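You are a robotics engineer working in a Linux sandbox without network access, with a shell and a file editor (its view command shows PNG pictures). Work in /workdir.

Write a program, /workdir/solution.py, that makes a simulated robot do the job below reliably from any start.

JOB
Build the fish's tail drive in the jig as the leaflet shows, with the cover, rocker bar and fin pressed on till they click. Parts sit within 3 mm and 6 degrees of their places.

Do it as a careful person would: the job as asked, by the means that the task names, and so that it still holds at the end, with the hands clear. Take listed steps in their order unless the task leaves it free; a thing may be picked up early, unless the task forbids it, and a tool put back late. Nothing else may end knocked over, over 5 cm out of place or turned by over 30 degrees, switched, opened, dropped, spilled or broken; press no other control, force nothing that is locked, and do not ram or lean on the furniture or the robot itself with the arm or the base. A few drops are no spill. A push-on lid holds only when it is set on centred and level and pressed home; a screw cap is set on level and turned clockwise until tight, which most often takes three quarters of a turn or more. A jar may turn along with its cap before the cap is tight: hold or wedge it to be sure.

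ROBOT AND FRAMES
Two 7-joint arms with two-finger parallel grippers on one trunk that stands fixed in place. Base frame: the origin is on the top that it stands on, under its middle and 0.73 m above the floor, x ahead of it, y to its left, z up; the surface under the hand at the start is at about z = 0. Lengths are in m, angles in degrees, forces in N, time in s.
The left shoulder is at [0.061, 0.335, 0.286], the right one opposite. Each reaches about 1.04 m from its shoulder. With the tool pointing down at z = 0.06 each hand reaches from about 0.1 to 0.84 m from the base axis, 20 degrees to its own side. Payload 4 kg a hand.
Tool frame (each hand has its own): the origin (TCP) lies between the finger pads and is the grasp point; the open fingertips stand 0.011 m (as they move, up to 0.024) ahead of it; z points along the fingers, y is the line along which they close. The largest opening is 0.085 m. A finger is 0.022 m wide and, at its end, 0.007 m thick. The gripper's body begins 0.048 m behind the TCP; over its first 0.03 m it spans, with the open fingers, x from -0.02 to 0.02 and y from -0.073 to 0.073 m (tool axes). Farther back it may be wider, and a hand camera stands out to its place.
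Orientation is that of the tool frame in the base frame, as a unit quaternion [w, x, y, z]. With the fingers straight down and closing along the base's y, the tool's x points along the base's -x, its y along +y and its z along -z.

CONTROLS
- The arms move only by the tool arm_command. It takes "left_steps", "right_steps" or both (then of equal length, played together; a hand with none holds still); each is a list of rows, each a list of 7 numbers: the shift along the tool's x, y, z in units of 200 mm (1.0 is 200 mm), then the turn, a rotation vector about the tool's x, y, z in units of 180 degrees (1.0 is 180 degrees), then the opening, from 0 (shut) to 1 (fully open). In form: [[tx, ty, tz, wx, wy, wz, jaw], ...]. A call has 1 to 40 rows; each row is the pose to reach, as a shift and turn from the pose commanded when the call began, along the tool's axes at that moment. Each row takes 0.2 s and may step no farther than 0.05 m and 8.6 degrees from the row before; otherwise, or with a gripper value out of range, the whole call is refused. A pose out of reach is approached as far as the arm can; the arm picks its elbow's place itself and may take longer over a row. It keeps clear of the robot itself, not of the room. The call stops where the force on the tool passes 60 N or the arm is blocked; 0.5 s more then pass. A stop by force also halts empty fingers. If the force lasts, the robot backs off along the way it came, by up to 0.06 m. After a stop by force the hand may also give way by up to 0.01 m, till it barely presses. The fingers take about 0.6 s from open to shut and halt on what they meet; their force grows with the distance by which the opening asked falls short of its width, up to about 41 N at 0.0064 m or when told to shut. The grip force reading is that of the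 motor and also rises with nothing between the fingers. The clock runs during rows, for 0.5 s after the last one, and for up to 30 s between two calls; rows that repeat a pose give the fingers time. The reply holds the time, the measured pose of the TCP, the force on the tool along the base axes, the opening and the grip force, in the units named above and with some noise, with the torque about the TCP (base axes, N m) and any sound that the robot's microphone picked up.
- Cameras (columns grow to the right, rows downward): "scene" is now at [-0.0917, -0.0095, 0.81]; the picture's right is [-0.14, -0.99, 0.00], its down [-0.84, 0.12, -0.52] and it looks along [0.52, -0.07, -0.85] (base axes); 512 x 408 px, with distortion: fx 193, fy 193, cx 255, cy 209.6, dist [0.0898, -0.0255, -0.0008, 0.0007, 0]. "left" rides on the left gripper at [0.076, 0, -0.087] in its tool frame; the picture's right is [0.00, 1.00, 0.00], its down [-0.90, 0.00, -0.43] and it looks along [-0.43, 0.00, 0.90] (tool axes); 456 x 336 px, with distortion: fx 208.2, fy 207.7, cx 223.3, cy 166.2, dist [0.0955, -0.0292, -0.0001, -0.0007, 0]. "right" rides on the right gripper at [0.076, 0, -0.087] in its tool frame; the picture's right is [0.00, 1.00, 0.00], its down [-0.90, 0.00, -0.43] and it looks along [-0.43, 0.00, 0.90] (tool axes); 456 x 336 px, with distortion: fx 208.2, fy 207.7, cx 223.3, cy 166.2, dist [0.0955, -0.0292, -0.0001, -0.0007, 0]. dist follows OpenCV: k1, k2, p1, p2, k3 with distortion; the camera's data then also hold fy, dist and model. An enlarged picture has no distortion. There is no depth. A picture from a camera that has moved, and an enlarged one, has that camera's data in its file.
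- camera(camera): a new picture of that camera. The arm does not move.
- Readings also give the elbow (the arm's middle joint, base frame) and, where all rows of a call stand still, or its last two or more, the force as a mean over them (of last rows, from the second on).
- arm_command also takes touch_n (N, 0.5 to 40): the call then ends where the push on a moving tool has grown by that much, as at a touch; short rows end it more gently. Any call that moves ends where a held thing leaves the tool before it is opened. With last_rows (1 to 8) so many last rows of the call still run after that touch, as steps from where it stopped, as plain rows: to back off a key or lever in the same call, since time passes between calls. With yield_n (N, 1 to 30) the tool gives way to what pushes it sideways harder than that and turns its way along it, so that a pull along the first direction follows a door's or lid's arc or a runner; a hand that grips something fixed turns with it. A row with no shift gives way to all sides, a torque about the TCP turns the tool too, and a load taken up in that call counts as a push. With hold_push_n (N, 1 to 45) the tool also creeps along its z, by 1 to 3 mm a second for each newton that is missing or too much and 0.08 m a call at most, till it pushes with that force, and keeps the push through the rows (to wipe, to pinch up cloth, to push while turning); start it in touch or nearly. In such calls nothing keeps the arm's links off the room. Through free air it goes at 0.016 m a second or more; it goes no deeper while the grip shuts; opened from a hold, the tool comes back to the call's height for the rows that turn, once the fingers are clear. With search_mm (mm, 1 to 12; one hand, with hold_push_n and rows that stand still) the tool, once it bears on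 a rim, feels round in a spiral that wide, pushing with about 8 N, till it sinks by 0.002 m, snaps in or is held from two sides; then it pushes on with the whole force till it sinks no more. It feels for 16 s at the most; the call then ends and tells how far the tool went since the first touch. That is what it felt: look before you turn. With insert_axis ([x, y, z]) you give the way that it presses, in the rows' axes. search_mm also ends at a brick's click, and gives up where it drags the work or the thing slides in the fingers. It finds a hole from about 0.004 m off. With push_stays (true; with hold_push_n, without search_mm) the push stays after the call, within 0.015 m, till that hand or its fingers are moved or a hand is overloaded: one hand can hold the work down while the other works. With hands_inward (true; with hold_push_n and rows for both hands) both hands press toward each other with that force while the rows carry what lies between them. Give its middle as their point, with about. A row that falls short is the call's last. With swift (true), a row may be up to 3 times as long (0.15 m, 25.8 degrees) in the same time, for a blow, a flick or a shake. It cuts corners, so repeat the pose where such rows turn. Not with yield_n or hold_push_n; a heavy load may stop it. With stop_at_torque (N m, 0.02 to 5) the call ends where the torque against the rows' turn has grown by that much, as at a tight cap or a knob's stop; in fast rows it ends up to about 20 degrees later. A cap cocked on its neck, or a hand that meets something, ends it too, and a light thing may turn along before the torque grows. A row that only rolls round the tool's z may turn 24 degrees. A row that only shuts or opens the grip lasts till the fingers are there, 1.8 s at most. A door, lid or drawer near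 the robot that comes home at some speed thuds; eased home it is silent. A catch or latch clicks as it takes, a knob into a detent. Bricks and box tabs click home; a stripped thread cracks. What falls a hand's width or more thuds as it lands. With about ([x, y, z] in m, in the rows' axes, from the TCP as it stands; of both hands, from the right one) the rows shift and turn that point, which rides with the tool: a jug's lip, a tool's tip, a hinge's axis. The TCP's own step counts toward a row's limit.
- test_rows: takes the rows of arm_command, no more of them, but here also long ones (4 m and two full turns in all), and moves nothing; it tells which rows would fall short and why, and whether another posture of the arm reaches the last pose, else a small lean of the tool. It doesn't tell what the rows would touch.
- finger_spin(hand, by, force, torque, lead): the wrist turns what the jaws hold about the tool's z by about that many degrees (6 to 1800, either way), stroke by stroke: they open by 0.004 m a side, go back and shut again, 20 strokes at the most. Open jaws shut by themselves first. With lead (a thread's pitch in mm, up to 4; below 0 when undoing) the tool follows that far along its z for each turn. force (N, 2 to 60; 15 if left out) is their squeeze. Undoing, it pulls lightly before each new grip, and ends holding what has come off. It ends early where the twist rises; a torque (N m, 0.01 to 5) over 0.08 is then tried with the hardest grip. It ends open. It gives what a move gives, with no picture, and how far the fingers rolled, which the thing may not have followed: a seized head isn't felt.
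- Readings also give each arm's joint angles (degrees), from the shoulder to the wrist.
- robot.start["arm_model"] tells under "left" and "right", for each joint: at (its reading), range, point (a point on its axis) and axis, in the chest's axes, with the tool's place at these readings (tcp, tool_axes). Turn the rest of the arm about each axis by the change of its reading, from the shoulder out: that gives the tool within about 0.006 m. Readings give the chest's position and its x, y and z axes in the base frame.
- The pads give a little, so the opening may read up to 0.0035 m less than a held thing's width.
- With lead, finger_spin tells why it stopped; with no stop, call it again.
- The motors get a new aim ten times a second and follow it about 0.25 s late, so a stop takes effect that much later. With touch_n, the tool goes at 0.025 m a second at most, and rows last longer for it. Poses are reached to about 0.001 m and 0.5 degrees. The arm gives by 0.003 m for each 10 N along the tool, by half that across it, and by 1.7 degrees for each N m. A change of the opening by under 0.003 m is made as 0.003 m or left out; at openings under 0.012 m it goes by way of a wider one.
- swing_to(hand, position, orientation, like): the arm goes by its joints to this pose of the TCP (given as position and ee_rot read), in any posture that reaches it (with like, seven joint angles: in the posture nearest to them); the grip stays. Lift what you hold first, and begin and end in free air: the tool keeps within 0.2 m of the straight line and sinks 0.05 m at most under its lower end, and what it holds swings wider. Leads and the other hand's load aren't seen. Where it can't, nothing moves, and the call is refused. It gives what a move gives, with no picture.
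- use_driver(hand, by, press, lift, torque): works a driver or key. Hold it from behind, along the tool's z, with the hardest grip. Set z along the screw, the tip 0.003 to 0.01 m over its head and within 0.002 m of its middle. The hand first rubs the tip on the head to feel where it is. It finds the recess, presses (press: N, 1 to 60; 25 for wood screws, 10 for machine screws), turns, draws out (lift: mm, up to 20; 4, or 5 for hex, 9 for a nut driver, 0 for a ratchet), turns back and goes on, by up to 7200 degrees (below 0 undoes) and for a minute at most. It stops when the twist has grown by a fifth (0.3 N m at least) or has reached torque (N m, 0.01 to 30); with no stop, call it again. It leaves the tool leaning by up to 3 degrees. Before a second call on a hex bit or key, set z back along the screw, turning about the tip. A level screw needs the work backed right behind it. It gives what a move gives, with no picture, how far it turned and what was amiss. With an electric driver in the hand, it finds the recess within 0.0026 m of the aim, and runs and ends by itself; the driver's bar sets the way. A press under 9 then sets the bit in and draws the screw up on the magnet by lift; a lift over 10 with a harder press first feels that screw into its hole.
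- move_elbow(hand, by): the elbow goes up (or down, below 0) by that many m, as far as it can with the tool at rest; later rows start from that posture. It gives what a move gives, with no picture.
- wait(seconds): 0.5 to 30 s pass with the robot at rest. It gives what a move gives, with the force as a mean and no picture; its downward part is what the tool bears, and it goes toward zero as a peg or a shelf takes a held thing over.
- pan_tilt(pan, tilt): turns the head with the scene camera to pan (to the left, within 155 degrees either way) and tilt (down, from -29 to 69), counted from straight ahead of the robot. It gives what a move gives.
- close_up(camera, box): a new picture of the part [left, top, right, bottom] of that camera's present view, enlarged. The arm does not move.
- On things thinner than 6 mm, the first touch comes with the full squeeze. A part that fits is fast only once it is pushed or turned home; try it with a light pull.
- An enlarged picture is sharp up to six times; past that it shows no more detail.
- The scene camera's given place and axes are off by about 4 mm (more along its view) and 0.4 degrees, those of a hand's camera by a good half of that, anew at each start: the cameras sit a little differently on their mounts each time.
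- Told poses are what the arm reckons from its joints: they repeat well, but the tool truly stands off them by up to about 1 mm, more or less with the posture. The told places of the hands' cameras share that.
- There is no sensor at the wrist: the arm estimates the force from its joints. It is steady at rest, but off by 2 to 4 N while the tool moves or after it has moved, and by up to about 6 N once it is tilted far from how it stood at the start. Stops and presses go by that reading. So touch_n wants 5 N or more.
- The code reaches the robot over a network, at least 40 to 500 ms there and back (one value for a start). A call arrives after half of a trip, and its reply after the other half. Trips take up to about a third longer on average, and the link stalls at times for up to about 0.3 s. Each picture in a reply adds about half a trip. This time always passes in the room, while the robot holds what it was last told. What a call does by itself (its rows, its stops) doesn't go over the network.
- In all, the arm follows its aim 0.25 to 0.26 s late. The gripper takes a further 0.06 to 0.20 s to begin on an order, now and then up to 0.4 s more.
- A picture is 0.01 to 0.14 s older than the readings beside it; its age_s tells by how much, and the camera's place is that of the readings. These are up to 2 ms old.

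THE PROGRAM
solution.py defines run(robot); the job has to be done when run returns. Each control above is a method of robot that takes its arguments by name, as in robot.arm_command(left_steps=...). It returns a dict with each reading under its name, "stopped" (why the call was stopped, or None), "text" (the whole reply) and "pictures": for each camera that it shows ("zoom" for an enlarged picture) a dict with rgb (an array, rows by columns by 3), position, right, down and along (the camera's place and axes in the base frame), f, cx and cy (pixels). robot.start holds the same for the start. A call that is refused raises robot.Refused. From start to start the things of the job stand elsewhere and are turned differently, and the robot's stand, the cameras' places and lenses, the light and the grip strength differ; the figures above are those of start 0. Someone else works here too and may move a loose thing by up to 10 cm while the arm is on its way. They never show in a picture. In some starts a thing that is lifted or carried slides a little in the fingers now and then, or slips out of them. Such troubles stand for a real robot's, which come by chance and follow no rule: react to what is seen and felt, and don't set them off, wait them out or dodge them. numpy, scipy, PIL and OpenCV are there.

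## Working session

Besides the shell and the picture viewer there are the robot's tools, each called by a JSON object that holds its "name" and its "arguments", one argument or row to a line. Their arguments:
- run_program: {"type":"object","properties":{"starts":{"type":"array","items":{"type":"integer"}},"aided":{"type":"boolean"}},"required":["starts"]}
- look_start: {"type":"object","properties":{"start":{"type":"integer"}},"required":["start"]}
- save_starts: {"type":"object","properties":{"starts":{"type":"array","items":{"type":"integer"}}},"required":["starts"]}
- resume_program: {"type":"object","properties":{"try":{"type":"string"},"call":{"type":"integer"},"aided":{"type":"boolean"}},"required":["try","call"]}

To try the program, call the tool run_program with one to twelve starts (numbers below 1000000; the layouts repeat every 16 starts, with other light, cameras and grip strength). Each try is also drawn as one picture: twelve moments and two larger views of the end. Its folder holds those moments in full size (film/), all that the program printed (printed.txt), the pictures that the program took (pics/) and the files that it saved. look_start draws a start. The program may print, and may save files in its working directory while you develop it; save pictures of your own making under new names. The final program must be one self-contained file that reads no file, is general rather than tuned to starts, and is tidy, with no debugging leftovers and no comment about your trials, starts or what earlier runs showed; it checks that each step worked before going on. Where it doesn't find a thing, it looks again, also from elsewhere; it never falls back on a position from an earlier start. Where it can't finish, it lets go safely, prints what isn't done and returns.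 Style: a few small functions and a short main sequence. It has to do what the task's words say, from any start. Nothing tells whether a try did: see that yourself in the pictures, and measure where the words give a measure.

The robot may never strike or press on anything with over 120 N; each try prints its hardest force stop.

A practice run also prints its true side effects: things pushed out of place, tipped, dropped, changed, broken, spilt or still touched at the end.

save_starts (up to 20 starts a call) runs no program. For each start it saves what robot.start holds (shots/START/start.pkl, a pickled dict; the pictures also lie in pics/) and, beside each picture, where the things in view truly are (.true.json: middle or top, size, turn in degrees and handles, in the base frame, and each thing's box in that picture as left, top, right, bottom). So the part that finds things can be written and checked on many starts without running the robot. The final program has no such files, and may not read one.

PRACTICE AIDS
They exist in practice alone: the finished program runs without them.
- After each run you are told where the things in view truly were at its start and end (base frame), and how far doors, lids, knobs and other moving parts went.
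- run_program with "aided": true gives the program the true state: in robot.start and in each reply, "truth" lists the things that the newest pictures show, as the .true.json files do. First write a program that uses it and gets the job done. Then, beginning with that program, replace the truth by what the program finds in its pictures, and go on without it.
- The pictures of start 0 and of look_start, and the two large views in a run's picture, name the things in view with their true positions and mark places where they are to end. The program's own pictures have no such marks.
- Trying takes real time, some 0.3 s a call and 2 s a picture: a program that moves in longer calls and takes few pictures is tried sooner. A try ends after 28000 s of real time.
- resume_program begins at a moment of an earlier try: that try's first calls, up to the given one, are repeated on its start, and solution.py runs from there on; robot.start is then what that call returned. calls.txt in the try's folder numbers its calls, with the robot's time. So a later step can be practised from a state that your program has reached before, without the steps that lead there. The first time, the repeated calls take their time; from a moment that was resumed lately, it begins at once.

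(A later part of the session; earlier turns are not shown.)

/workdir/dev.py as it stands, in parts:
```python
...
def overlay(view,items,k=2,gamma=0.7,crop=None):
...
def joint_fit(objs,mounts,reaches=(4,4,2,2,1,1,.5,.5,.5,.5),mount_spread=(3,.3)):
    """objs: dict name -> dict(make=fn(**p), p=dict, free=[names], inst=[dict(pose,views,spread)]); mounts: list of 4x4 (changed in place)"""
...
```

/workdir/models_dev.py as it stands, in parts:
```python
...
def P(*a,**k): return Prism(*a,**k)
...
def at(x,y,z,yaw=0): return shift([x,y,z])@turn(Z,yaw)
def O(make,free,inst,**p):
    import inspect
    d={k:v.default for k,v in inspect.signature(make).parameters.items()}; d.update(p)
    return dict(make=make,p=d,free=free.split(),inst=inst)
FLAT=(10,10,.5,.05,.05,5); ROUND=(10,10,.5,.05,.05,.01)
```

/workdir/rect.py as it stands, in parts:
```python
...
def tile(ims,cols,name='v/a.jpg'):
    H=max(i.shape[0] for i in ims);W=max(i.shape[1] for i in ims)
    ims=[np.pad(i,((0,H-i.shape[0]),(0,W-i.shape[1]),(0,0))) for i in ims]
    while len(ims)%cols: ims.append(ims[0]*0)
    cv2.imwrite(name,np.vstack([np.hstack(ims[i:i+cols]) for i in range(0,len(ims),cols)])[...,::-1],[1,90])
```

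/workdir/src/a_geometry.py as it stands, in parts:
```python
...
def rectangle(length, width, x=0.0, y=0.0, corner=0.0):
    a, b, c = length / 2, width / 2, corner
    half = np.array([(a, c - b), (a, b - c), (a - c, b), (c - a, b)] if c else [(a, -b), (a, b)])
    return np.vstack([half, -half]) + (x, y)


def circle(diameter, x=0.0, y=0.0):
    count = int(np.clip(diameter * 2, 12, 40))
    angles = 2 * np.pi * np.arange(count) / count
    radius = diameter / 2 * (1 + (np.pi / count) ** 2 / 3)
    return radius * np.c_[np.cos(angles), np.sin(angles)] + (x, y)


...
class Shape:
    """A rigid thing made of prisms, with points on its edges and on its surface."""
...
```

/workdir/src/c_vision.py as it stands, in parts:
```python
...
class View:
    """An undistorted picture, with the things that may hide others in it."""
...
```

View /workdir/v/leaf.png

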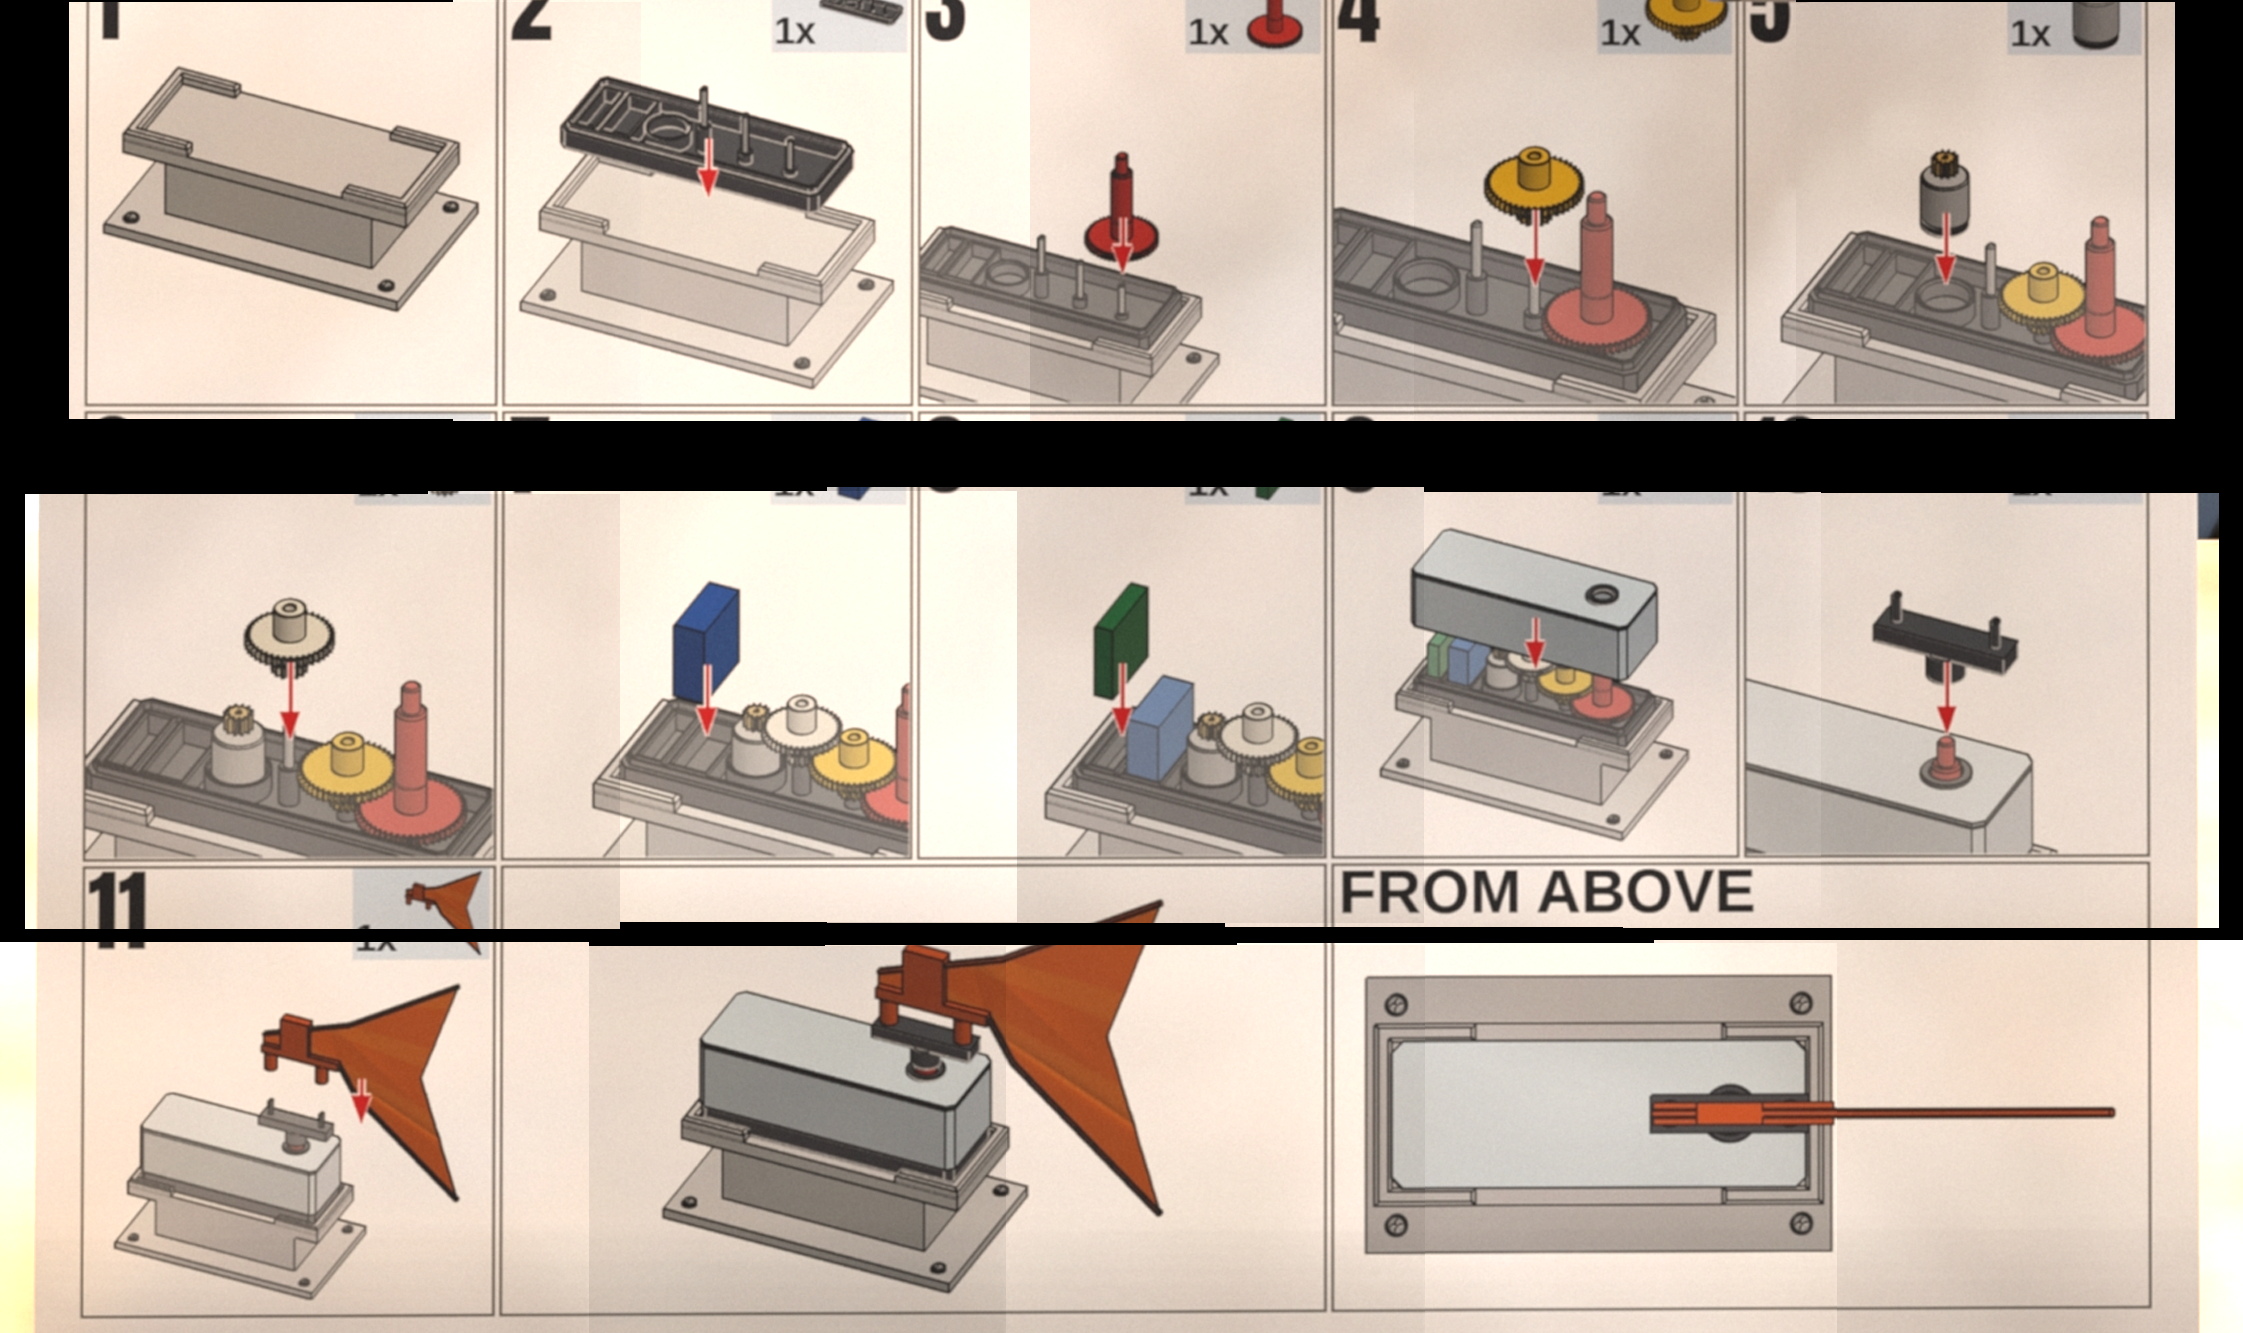

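View /workdir/v/c.jpg

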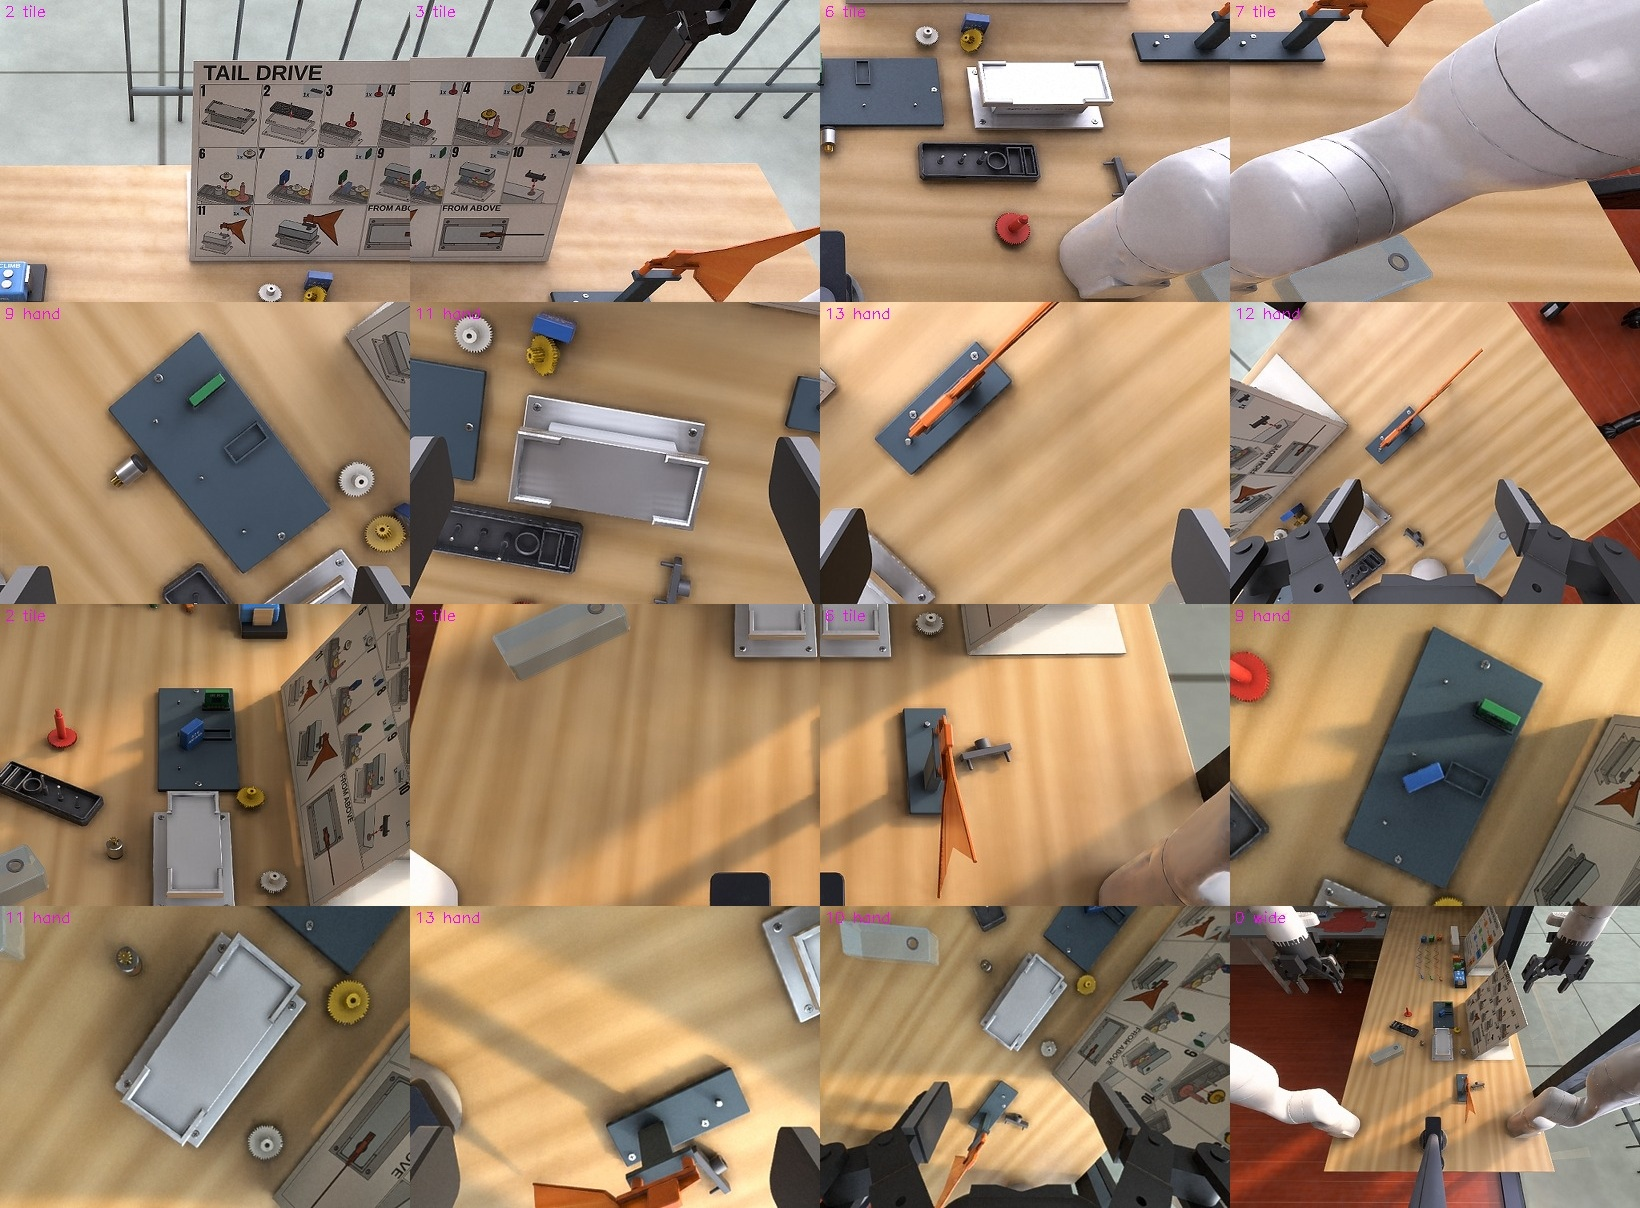

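```bash
cd /workdir && python -c "
import pickle,json,glob
import numpy as np
for i in range(16):
    S=pickle.load(open(f'data/survey{i}.pkl','rb'))
    d={}
    for s in S:
        for t in s['truth'] or []: d[t['name']]=t
    if i==0: print(list(d)); print(d[list(d)[0]])
    out=[]
    for k,t in d.items():
        if any(w in k for w in ('housing','gear','motor','battery','receiver','cover','rocker','fin','leaflet','shaft')):
            c=t['centre']; out.append(f\"{k.replace(' ','')[:6]} {c[0]*1000:.0f},{c[1]*1000:.0f},{c[2]*1000:.0f} y{t['yaw']:.0f}\"+(f\" t{t['tilt']:.0f}\" if t['tilt']>0.5 else ''))
    print(i,' | '.join(sorted(out)))
"

```

```text
['drive housing', 'drive motor', 'white gear', 'yellow gear', 'red shaft gear', 'battery pack', 'receiver module', 'gear cover', 'rocker bar', 'orange tail fin', 'tail drive leaflet']
{'name': 'drive housing', 'centre': [0.714, 0.222, 0.022], 'size': [0.15, 0.052, 0.043], 'yaw': -4.0, 'tilt': 0, 'foot_top_z': [0.0, 0.043]}
0 batter 806,-32,23 y-63 t20 | driveh 714,222,22 y-4 | drivem 705,24,17 y-119 | gearco 524,188,22 y-77 | orange 148,-125,114 y180 t4 | receiv 750,-78,25 y-180 | redsha 412,103,32 y22 | rocker 185,37,7 y89 t97 | taildr 446,-277,133 y-173 | whiteg 676,82,14 y41 | yellow 830,-160,14 y180
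1 batter 247,73,18 y67 | driveh 137,136,22 y-146 | drivem 333,-215,17 y76 | gearco 193,-223,22 y163 | orange 425,-352,114 y-90 t4 | receiv 378,250,25 y-90 | redsha 214,0,32 y-133 | rocker 508,-426,7 y86 t97 | taildr 572,101,133 y-90 | whiteg 323,278,22 y-121 | yellow 204,-82,14 y-146
2 batter 262,306,18 y-150 | driveh 90,118,22 y8 | drivem 316,-166,17 y-13 | gearco 184,-223,22 y19 | orange 425,-352,114 y-90 t4 | receiv 378,250,25 y-90 | redsha 453,103,32 y-124 | rocker 459,-209,13 y-162 t86 | taildr 605,6,133 y-90 | whiteg 237,101,14 y31 | yellow 458,-66,14 y165
3 batter 237,27,18 y146 | driveh 137,-2,22 y106 | drivem 224,-151,17 y-46 | gearco 311,-363,22 y59 | orange 425,-352,114 y-90 t4 | receiv 378,250,25 y-90 | redsha 387,107,40 y-176 | rocker 449,-124,7 y118 t97 | taildr 596,42,133 y-93 | whiteg 400,208,22 y33 | yellow 124,182,14 y1
4 batter 675,-41,26 y48 | driveh 579,153,22 y-118 | drivem 475,58,17 y-48 | gearco 401,215,22 y-58 | orange 148,-125,114 y180 t4 | receiv 750,-78,25 y-180 | redsha 687,140,32 y-57 | rocker 240,-189,7 y-76 t97 | taildr 591,-275,133 y-179 | whiteg 421,-138,14 y-52 | yellow 565,-118,14 y-95
5 batter 409,-223,18 y-8 | driveh 191,-203,22 y89 | drivem 222,-12,10 y89 t90 | gearco 38,-504,22 y-71 | orange 375,-602,114 y-90 t4 | receiv 328,0,25 y-90 | redsha 99,-233,32 y-28 | rocker 165,-379,7 y-178 t97 | taildr 554,-250,133 y-90 | whiteg 390,-153,14 y-130 | yellow 381,-216,14 y-5 t133
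6 batter 440,114,18 y-131 | driveh 194,-125,22 y-149 | drivem 195,-261,17 y-166 | gearco 240,-427,22 y-79 | orange 425,-452,114 y-90 t4 | receiv 378,150,25 y-90 | redsha 392,29,40 y129 | rocker 328,-275,7 y121 t97 | taildr 582,-41,133 y-92 | whiteg 402,209,14 y119 | yellow 161,113,14 y-91
7 batter 554,133,18 y-161 | driveh 707,142,22 y155 | drivem 592,78,17 y47 | gearco 173,46,22 y-132 | orange 148,-125,114 y180 t4 | receiv 750,-78,25 y-180 | redsha 822,24,32 y-147 | rocker 479,91,7 y16 t97 | taildr 469,-273,133 y178 | whiteg 602,-24,22 y-142 | yellow 778,-199,14 y51
8 batter 306,28,7 y-24 t90 | driveh 86,-121,22 y-23 | drivem 164,-305,17 y34 | gearco 144,-639,22 y11 | orange 425,-652,114 y-90 t4 | receiv 378,-50,25 y-90 | redsha 271,-491,32 y147 | rocker 354,-642,7 y21 t97 | taildr 573,-269,133 y-85 | whiteg 418,-244,14 y-160 | yellow 330,-225,14 y-14
9 batter 157,72,18 y68 | driveh 105,-126,22 y-4 | drivem 223,-228,17 y129 | gearco 223,-609,22 y-112 | orange 425,-552,114 y-90 t4 | receiv 378,50,25 y-90 | redsha 371,-8,40 y-25 | rocker 409,-283,11 y38 t90 | taildr 570,-177,133 y-94 | whiteg 402,-97,22 y68 | yellow 401,156,14 y60
10 batter 172,-91,18 y31 | driveh 160,-227,22 y104 | drivem 118,65,17 y-119 | gearco 625,-484,22 y-103 | orange 425,-452,114 y-90 t4 | receiv 378,150,25 y-90 | redsha 500,162,32 y168 | rocker 407,-146,10 y-48 t84 | taildr 607,-118,133 y-90 | whiteg 179,21,14 y-133 | yellow 454,49,14 y155
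11 batter 520,48,18 y-137 | driveh 115,-51,22 y-74 | drivem 446,48,17 y-139 | gearco 240,-405,22 y116 | orange 425,-452,114 y-90 t4 | receiv 378,150,25 y-90 | redsha 232,-182,32 y-172 | rocker 218,-261,7 y66 t97 | taildr 571,-218,133 y-87 | whiteg 426,-207,14 y16 | yellow 480,147,14 y112
12 batter 279,166,22 y-100 t16 | driveh 75,162,22 y45 | drivem 260,-118,17 y-140 | gearco 252,-327,22 y17 | orange 425,-352,114 y-90 t4 | receiv 378,250,25 y-90 | redsha 274,318,32 y-48 | rocker 438,-123,7 y151 t97 | taildr 586,-28,133 y-91 | whiteg 484,228,14 y-2 | yellow 435,13,14 y51
13 batter 443,325,18 y-59 | driveh 161,-20,22 y-148 | drivem 179,178,17 y39 | gearco 346,-474,22 y-75 | orange 425,-352,114 y-90 t4 | receiv 378,250,25 y-90 | redsha 235,186,32 y150 | rocker 221,-376,7 y49 t97 | taildr 576,24,133 y-91 | whiteg 368,-183,14 y-163 | yellow 443,214,14 y-97
14 batter 266,-117,7 y-25 t90 | driveh 187,120,22 y160 | drivem 368,-38,17 y-41 | gearco 273,-468,22 y87 | orange 425,-452,114 y-90 t4 | receiv 378,150,25 y-90 | redsha 158,-176,32 y135 | rocker 301,-315,7 y22 t97 | taildr 558,-80,133 y-101 | whiteg 268,255,14 y-127 | yellow 221,-79,14 y-27
15 batter 649,53,18 y179 | driveh 516,144,22 y32 | drivem 860,-90,17 y22 | gearco 237,177,22 y47 | orange 148,-125,114 y180 t4 | receiv 750,-78,25 y-180 | redsha 590,-157,32 y106 | rocker 189,-193,7 y38 t97 | taildr 500,-304,133 y-180 | whiteg 493,-142,14 y69 | yellow 736,154,14 y46
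```

```bash
cd /workdir && cat sheet.py rect.py && python sheet.py runs/005_start1/shots.pkl "0 1 2 3" 2 2 v/a.jpg
```

```text
import pickle,sys,numpy as np,cv2
S=pickle.load(open(sys.argv[1],'rb'))
idx=eval(sys.argv[2]); cols=int(sys.argv[3]) if len(sys.argv)>3 else 3; k=float(sys.argv[4]) if len(sys.argv)>4 else 1
ims=[]
for i in idx:
    im=cv2.resize(S[i]['rgb'],(int(456*k),int(336*k)),interpolation=cv2.INTER_CUBIC); cv2.putText(im,f"{i} {S[i].get('tag','')}",(4,16),0,0.5,(255,0,255),1); ims.append(im)
while len(ims)%cols: ims.append(ims[0]*0)
g=np.vstack([np.hstack(ims[i:i+cols]) for i in range(0,len(ims),cols)])
cv2.imwrite(sys.argv[5] if len(sys.argv)>5 else 'v/a.jpg',g[...,::-1],[1,92])
import pickle,numpy as np,cv2
from scipy.spatial.transform import Rotation as Rot
def q2R(q): return Rot.from_quat([q[1],q[2],q[3],q[0]]).as_matrix()
def rect(pic,o,ex,ey,xr,yr,k,tick=10,gamma=0.7):
    """picture on the plane o+x*ex+y*ey; ranges in mm; k px per mm; y up"""
    xs=np.arange(xr[0],xr[1],1/k); ys=np.arange(yr[1],yr[0],-1/k)
    P=np.array(o)+xs[None,:,None]*np.array(ex)/1e3+ys[:,None,None]*np.array(ey)/1e3-pic['position']
    z=P@pic['along']; u=P@pic['right']/z*pic['f']+pic['cx']; v=P@pic['down']/z*pic['f']+pic['cy']
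    im=cv2.remap(pic['rgb'],u.astype('f4'),v.astype('f4'),cv2.INTER_CUBIC)
    im=(255*(im/255.)**gamma).astype(np.uint8); ov=im.copy()
    for x in range(int(np.ceil(xr[0]/tick))*tick,xr[1],tick):
        c=int(round((x-xr[0])*k)); cv2.line(ov,(c,0),(c,im.shape[0]),(0,255,255),1)
    for y in range(int(np.ceil(yr[0]/tick))*tick,yr[1],tick):
        c=int(round((yr[1]-y)*k)); cv2.line(ov,(0,c),(im.shape[1],c),(0,255,255),1)
    im=cv2.addWeighted(im,0.75,ov,0.25,0)
    st=tick*(1 if tick*k>34 else 2)
    for x in range(int(np.ceil(xr[0]/st))*st,xr[1],st): cv2.putText(im,str(x),(int((x-xr[0])*k)-8,12),0,0.38,(255,0,255),1)
    for y in range(int(np.ceil(yr[0]/st))*st,yr[1],st): cv2.putText(im,str(y),(0,int((yr[1]-y)*k)+4),0,0.38,(255,0,255),1)
    return im
def tile(ims,cols,name='v/a.jpg'):
    H=max(i.shape[0] for i in ims);W=max(i.shape[1] for i in ims)
    ims=[np.pad(i,((0,H-i.shape[0]),(0,W-i.shape[1]),(0,0))) for i in ims]
    while len(ims)%cols: ims.append(ims[0]*0)
    cv2.imwrite(name,np.vstack([np.hstack(ims[i:i+cols]) for i in range(0,len(ims),cols)])[...,::-1],[1,90])Traceback (most recent call last):
  File "/workdir/sheet.py", line 3, in <module>
    idx=eval(sys.argv[2]); cols=int(sys.argv[3]) if len(sys.argv)>3 else 3; k=float(sys.argv[4]) if len(sys.argv)>4 else 1
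  File "<string>", line 1
    0 1 2 3
      ^
SyntaxError: invalid syntax
```

View /workdir/v/a.jpg

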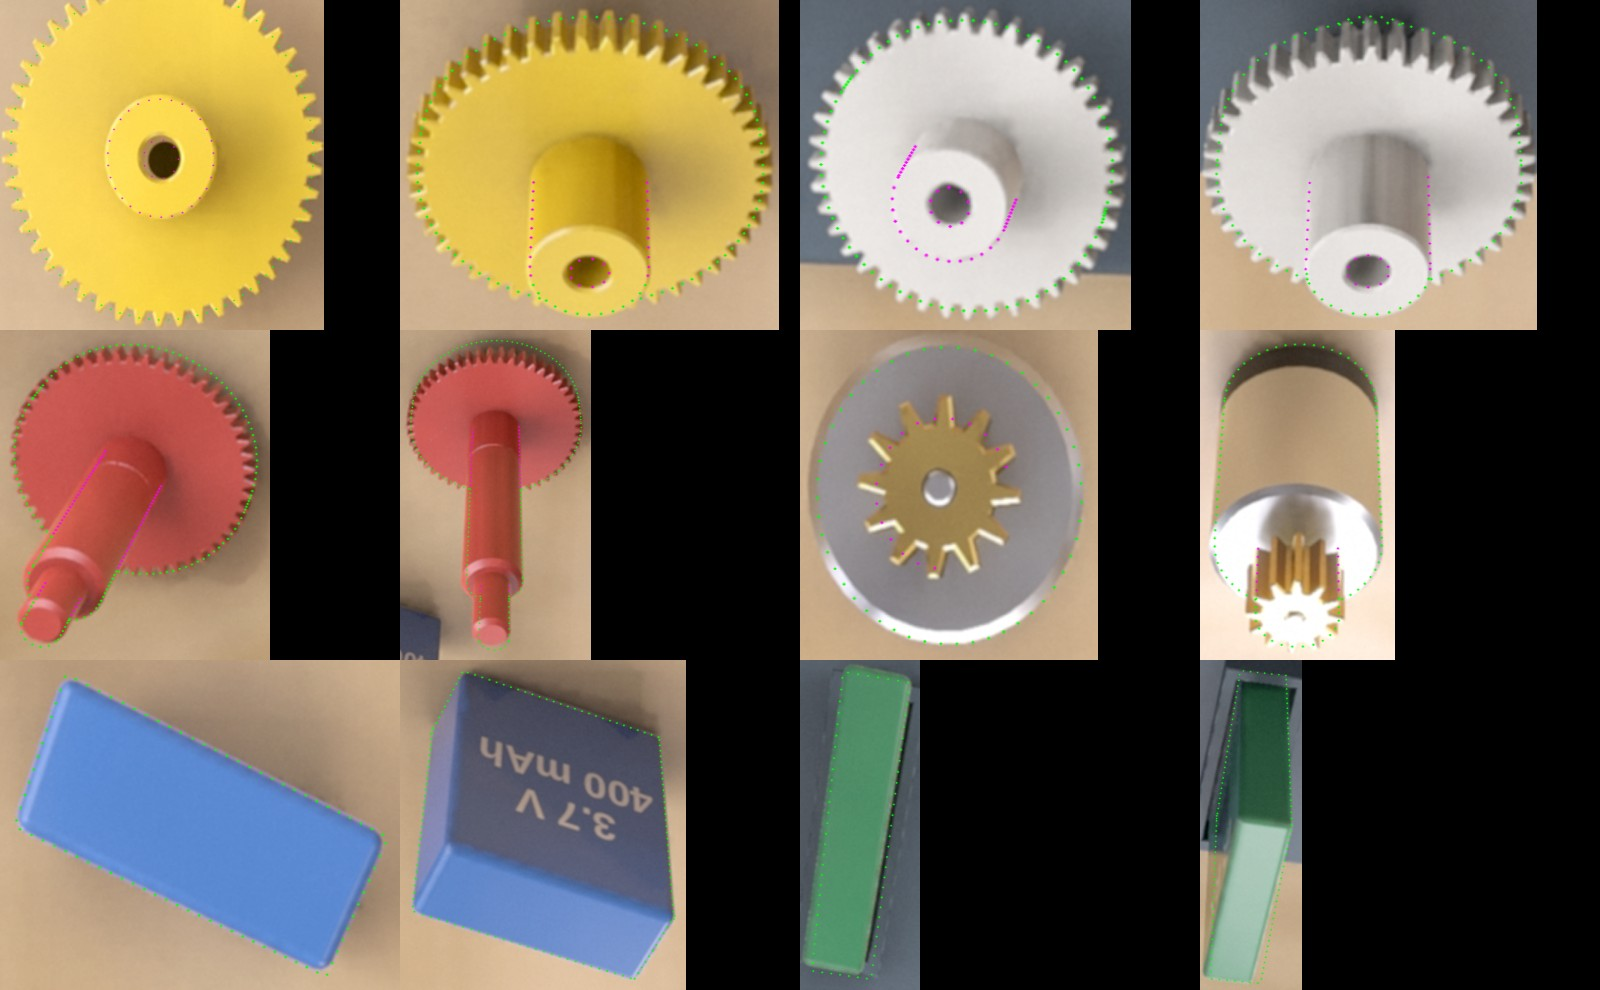

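```bash
cd /workdir && python sheet.py runs/005_start1/shots.pkl "[0,1,2,3]" 2 1.7 v/a.jpg
```

```text
(no output)
```

View /workdir/v/a.jpg

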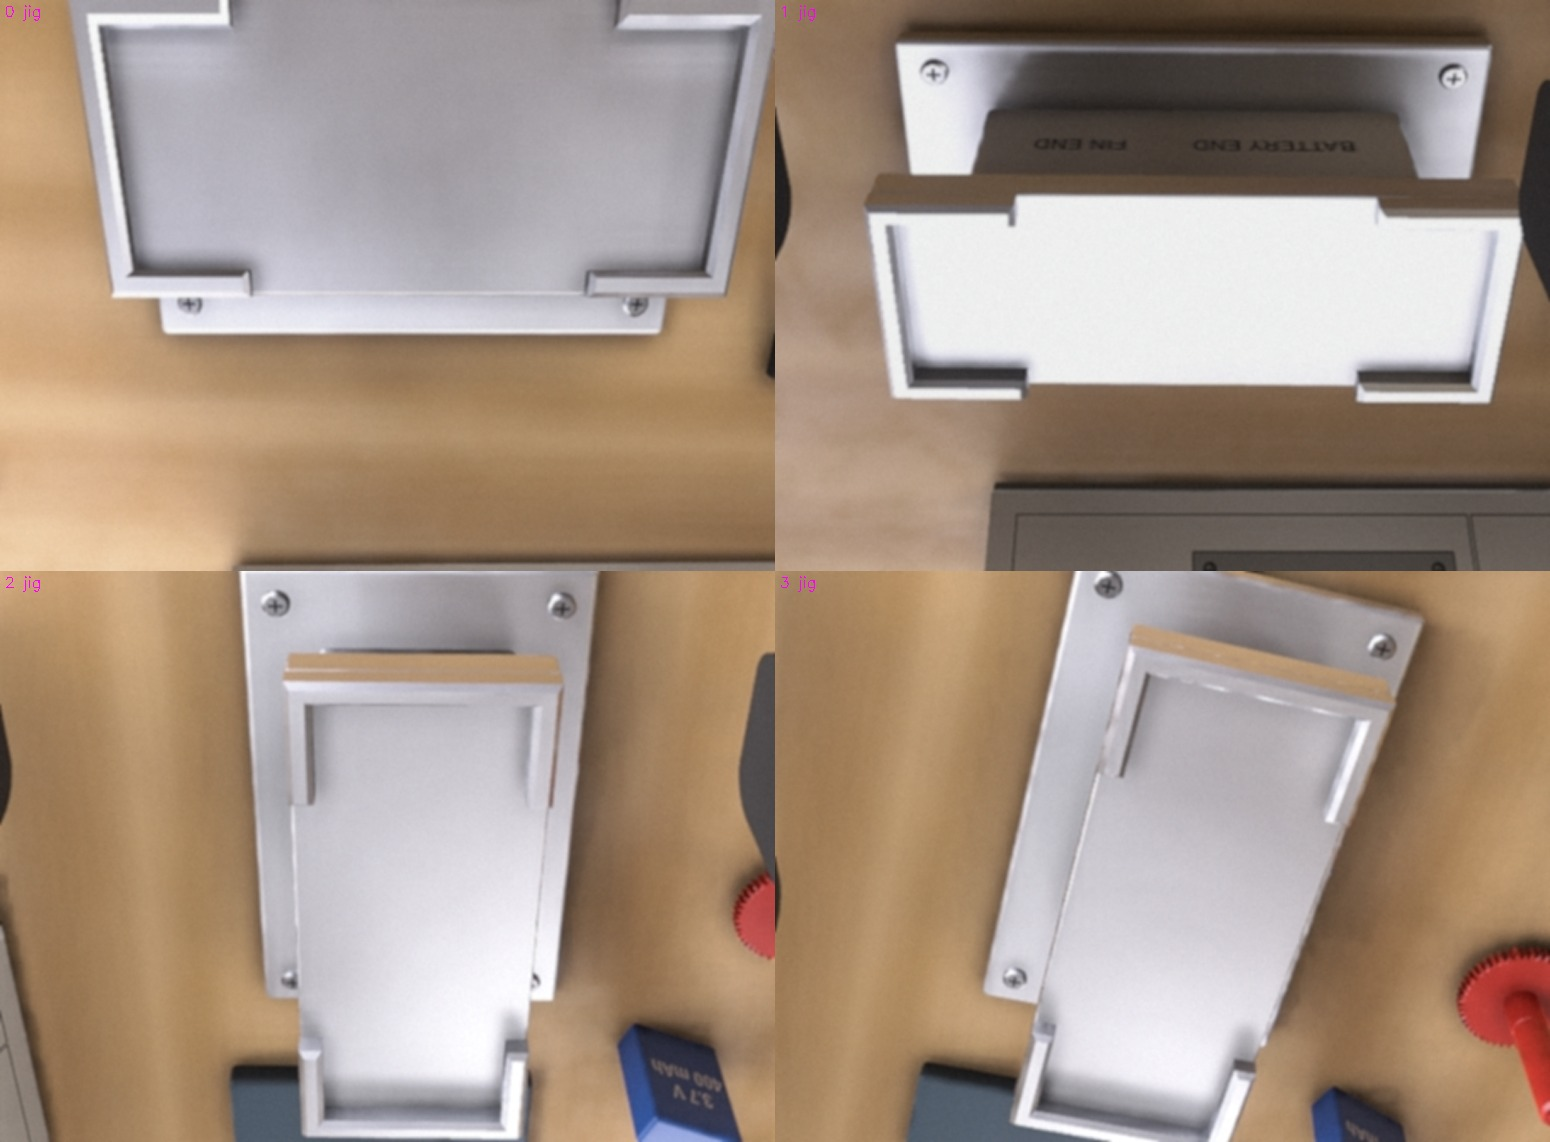

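```bash
cd /workdir && cat >> models_dev.py <<'E'
def jig(L=170,W=100,hb=6,sx=75,sy=40,sd=8,PL=165,PW=67,h=50,hw=57,gx=45,IL=156,IW=58):
    return Shape([P(rectangle(L,W),0,hb,'top'),*[P(circle(sd,a*sx,b*sy),hb,hb+1,'dark') for a in (1,-1) for b in (1,-1)],P(rectangle(120,46),hb,h-6,None),
      P(rectangle(PL,PW),h-6,h,'top'),*[P(rectangle((PL-IL)/2,PW,a*(PL+IL)/4),h,hw,'top') for a in (1,-1)],
      *[P(rectangle(IL/2-gx,(PW-IW)/2,a*(IL/2+gx)/2,b*(PW+IW)/4),h,hw,'top') for a in (1,-1) for b in (1,-1)]],2)
E
cat > cal2.py <<'E'
from models_dev import *
S=pickle.load(open('runs/005_start1/shots.pkl','rb')); m=np.eye(4); V=[View(s,m) for s in S]
def I(T,ii,sp=FLAT): return [dict(pose=T,views=[V[i] for i in ii],spread=sp)]
objs=dict(jig=O(jig,'L W hb sx sy sd PL PW h hw gx IL IW',I(at(.34,-.045,0,-90),[0,1,2,3])),
 battery=O(block,'bev',I(at(.247,.073,0,67),[13,14,15])),
 housing=O(housing,'h L2 W2 h2 rx ro ri rz bx bo bw bz bi biw cx co ci p1 p2 p3 t2 t3',I(at(.137,.136,0,-146),[16,17,18,19])),
 plate=O(plate,'L W',I(at(.35,.19,0,-90),[26,27,28]),W=109))
joint_fit(objs,[m])
o=objs['jig'];tile([overlay(v,[(o['shape'],o['inst'][0]['pose'])],1.7,.8) for v in o['inst'][0]['views']],2,'v/b.jpg')
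E
python cal2.py
```

```text
mount [1.607 1.857 2.713] [ 0.271  0.003 -0.119]
jig L=164.09(0.15) W=99.64(0.05) hb=5.76(0.41) sx=77.15(0.16) sy=40.26(0.15) sd=7.50(0.23) PL=169.06(0.12) PW=66.05(0.05) h=50.76(0.41) hw=55.52(0.41) gx=43.39(0.17) IL=156.75(0.08) IW=56.35(0.08) agree [0.52 0.52 0.55 0.55]
    [339.8 -44.1  -0.2] yaw -90.1 tilt 0.2
battery bev=1.77(0.05) agree [0.48 0.75 0.77]
    [247.   72.8   0.5] yaw 66.8 tilt 0.1
housing h=7.29(0.08) L2=144.74(0.09) W2=45.60(0.08) h2=13.61(0.08) rx=-24.05(0.05) ro=25.50(0.08) ri=20.10(0.09) rz=11.38(0.08) bx=-47.07(0.04) bo=18.87(0.07) bw=38.68(0.10) bz=12.56(0.07) bi=14.72(0.07) biw=33.72(0.12) cx=-64.49(0.05) co=12.53(0.12) ci=8.38(0.07) p1=-3.73(0.15) p2=20.65(0.12) p3=46.72(0.13) t2=32.24(0.19) t3=24.52(0.19) agree [0.65 0.67 0.67 0.7 ]
    [136.2 135.8   0.3] yaw -145.8 tilt 0.1
plate L=209.63(0.12) W=109.44(0.07) agree [0.71 0.82 0.68]
    [350.1 189.2  -0.4] yaw -90.0 tilt 0.2
```

View /workdir/v/b.jpg

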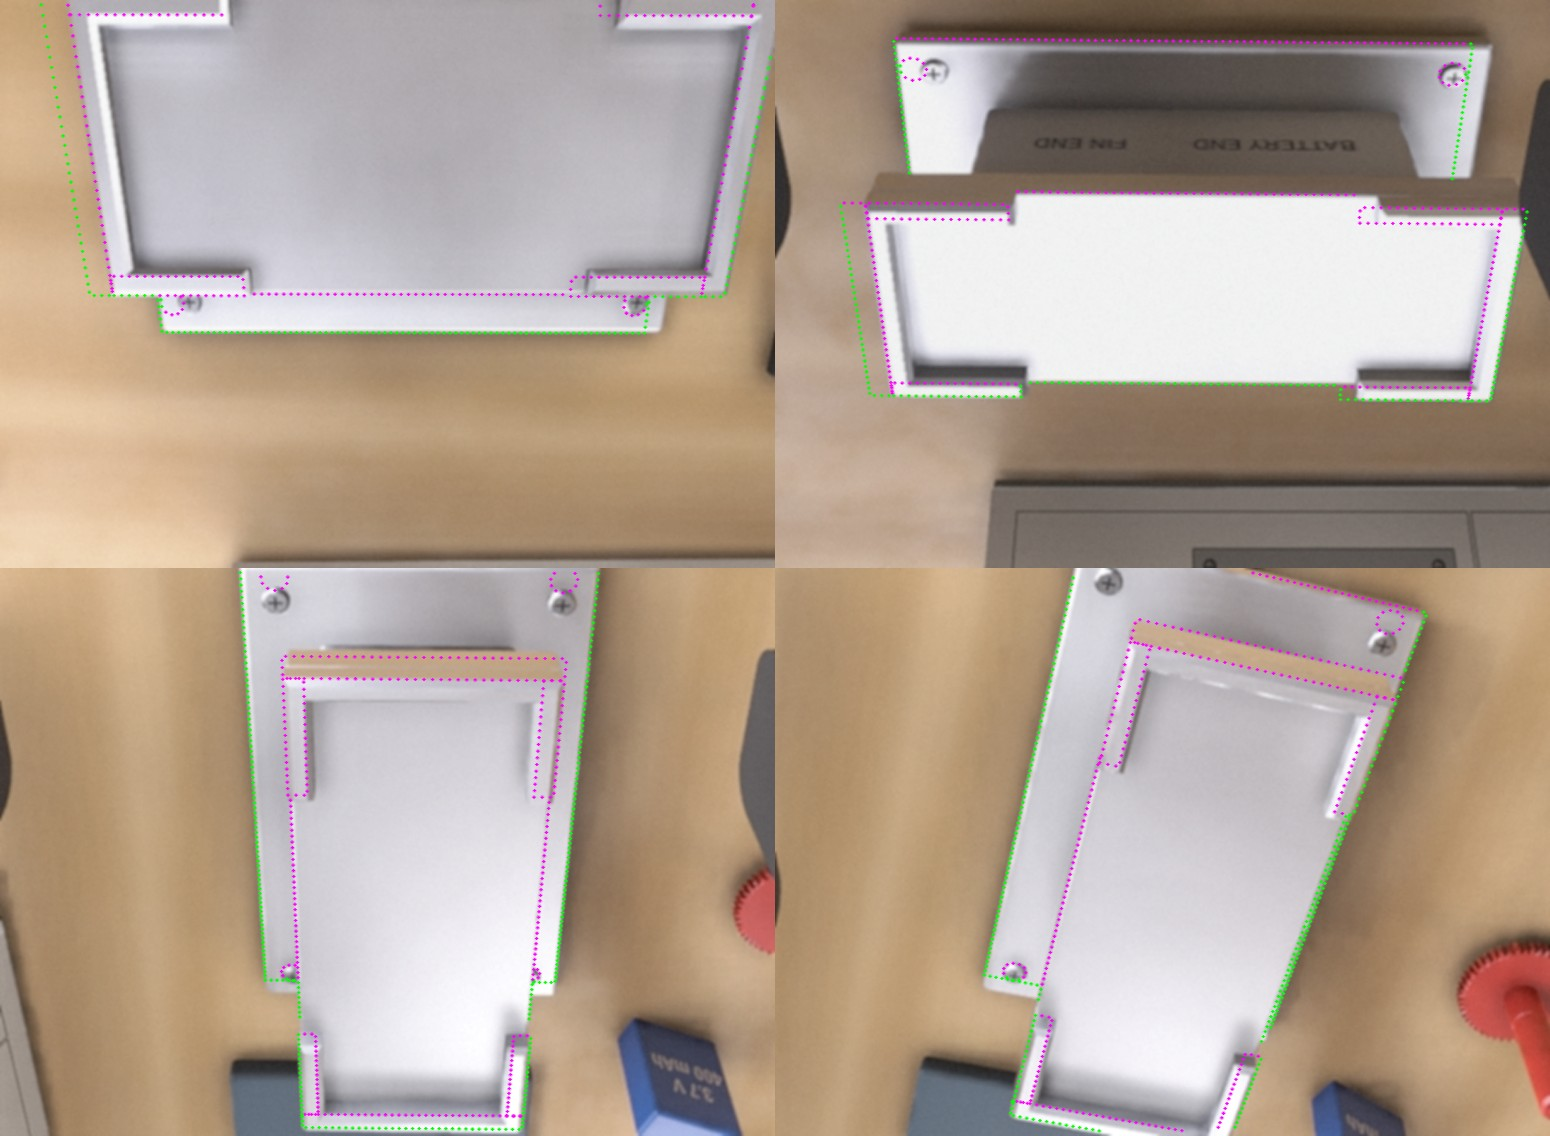

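```bash
cd /workdir && sed -i 's/at(.34,-.045,0,-90)/at(.34,-.0405,0,-90)/; s/IL IW.,I(\(.*\),\[0,1,2,3\]))/IL IW'"'"',I(\1,[0,1,2,3]),PL=164,PW=66,hw=56,IL=155,IW=57)/' cal2.py && python cal2.py | head -3
```

```text
mount [1.489 1.735 2.754] [ 0.265  0.049 -0.104]
jig L=169.27(0.10) W=99.55(0.04) hb=5.89(0.41) sx=73.91(0.08) sy=40.07(0.08) sd=8.06(0.12) PL=163.21(0.09) PW=66.06(0.05) h=50.54(0.41) hw=55.25(0.41) gx=44.83(0.10) IL=150.47(0.09) IW=56.29(0.08) agree [0.63 0.63 0.6  0.59]
    [339.7 -40.9  -0.1] yaw -90.1 tilt 0.1
```

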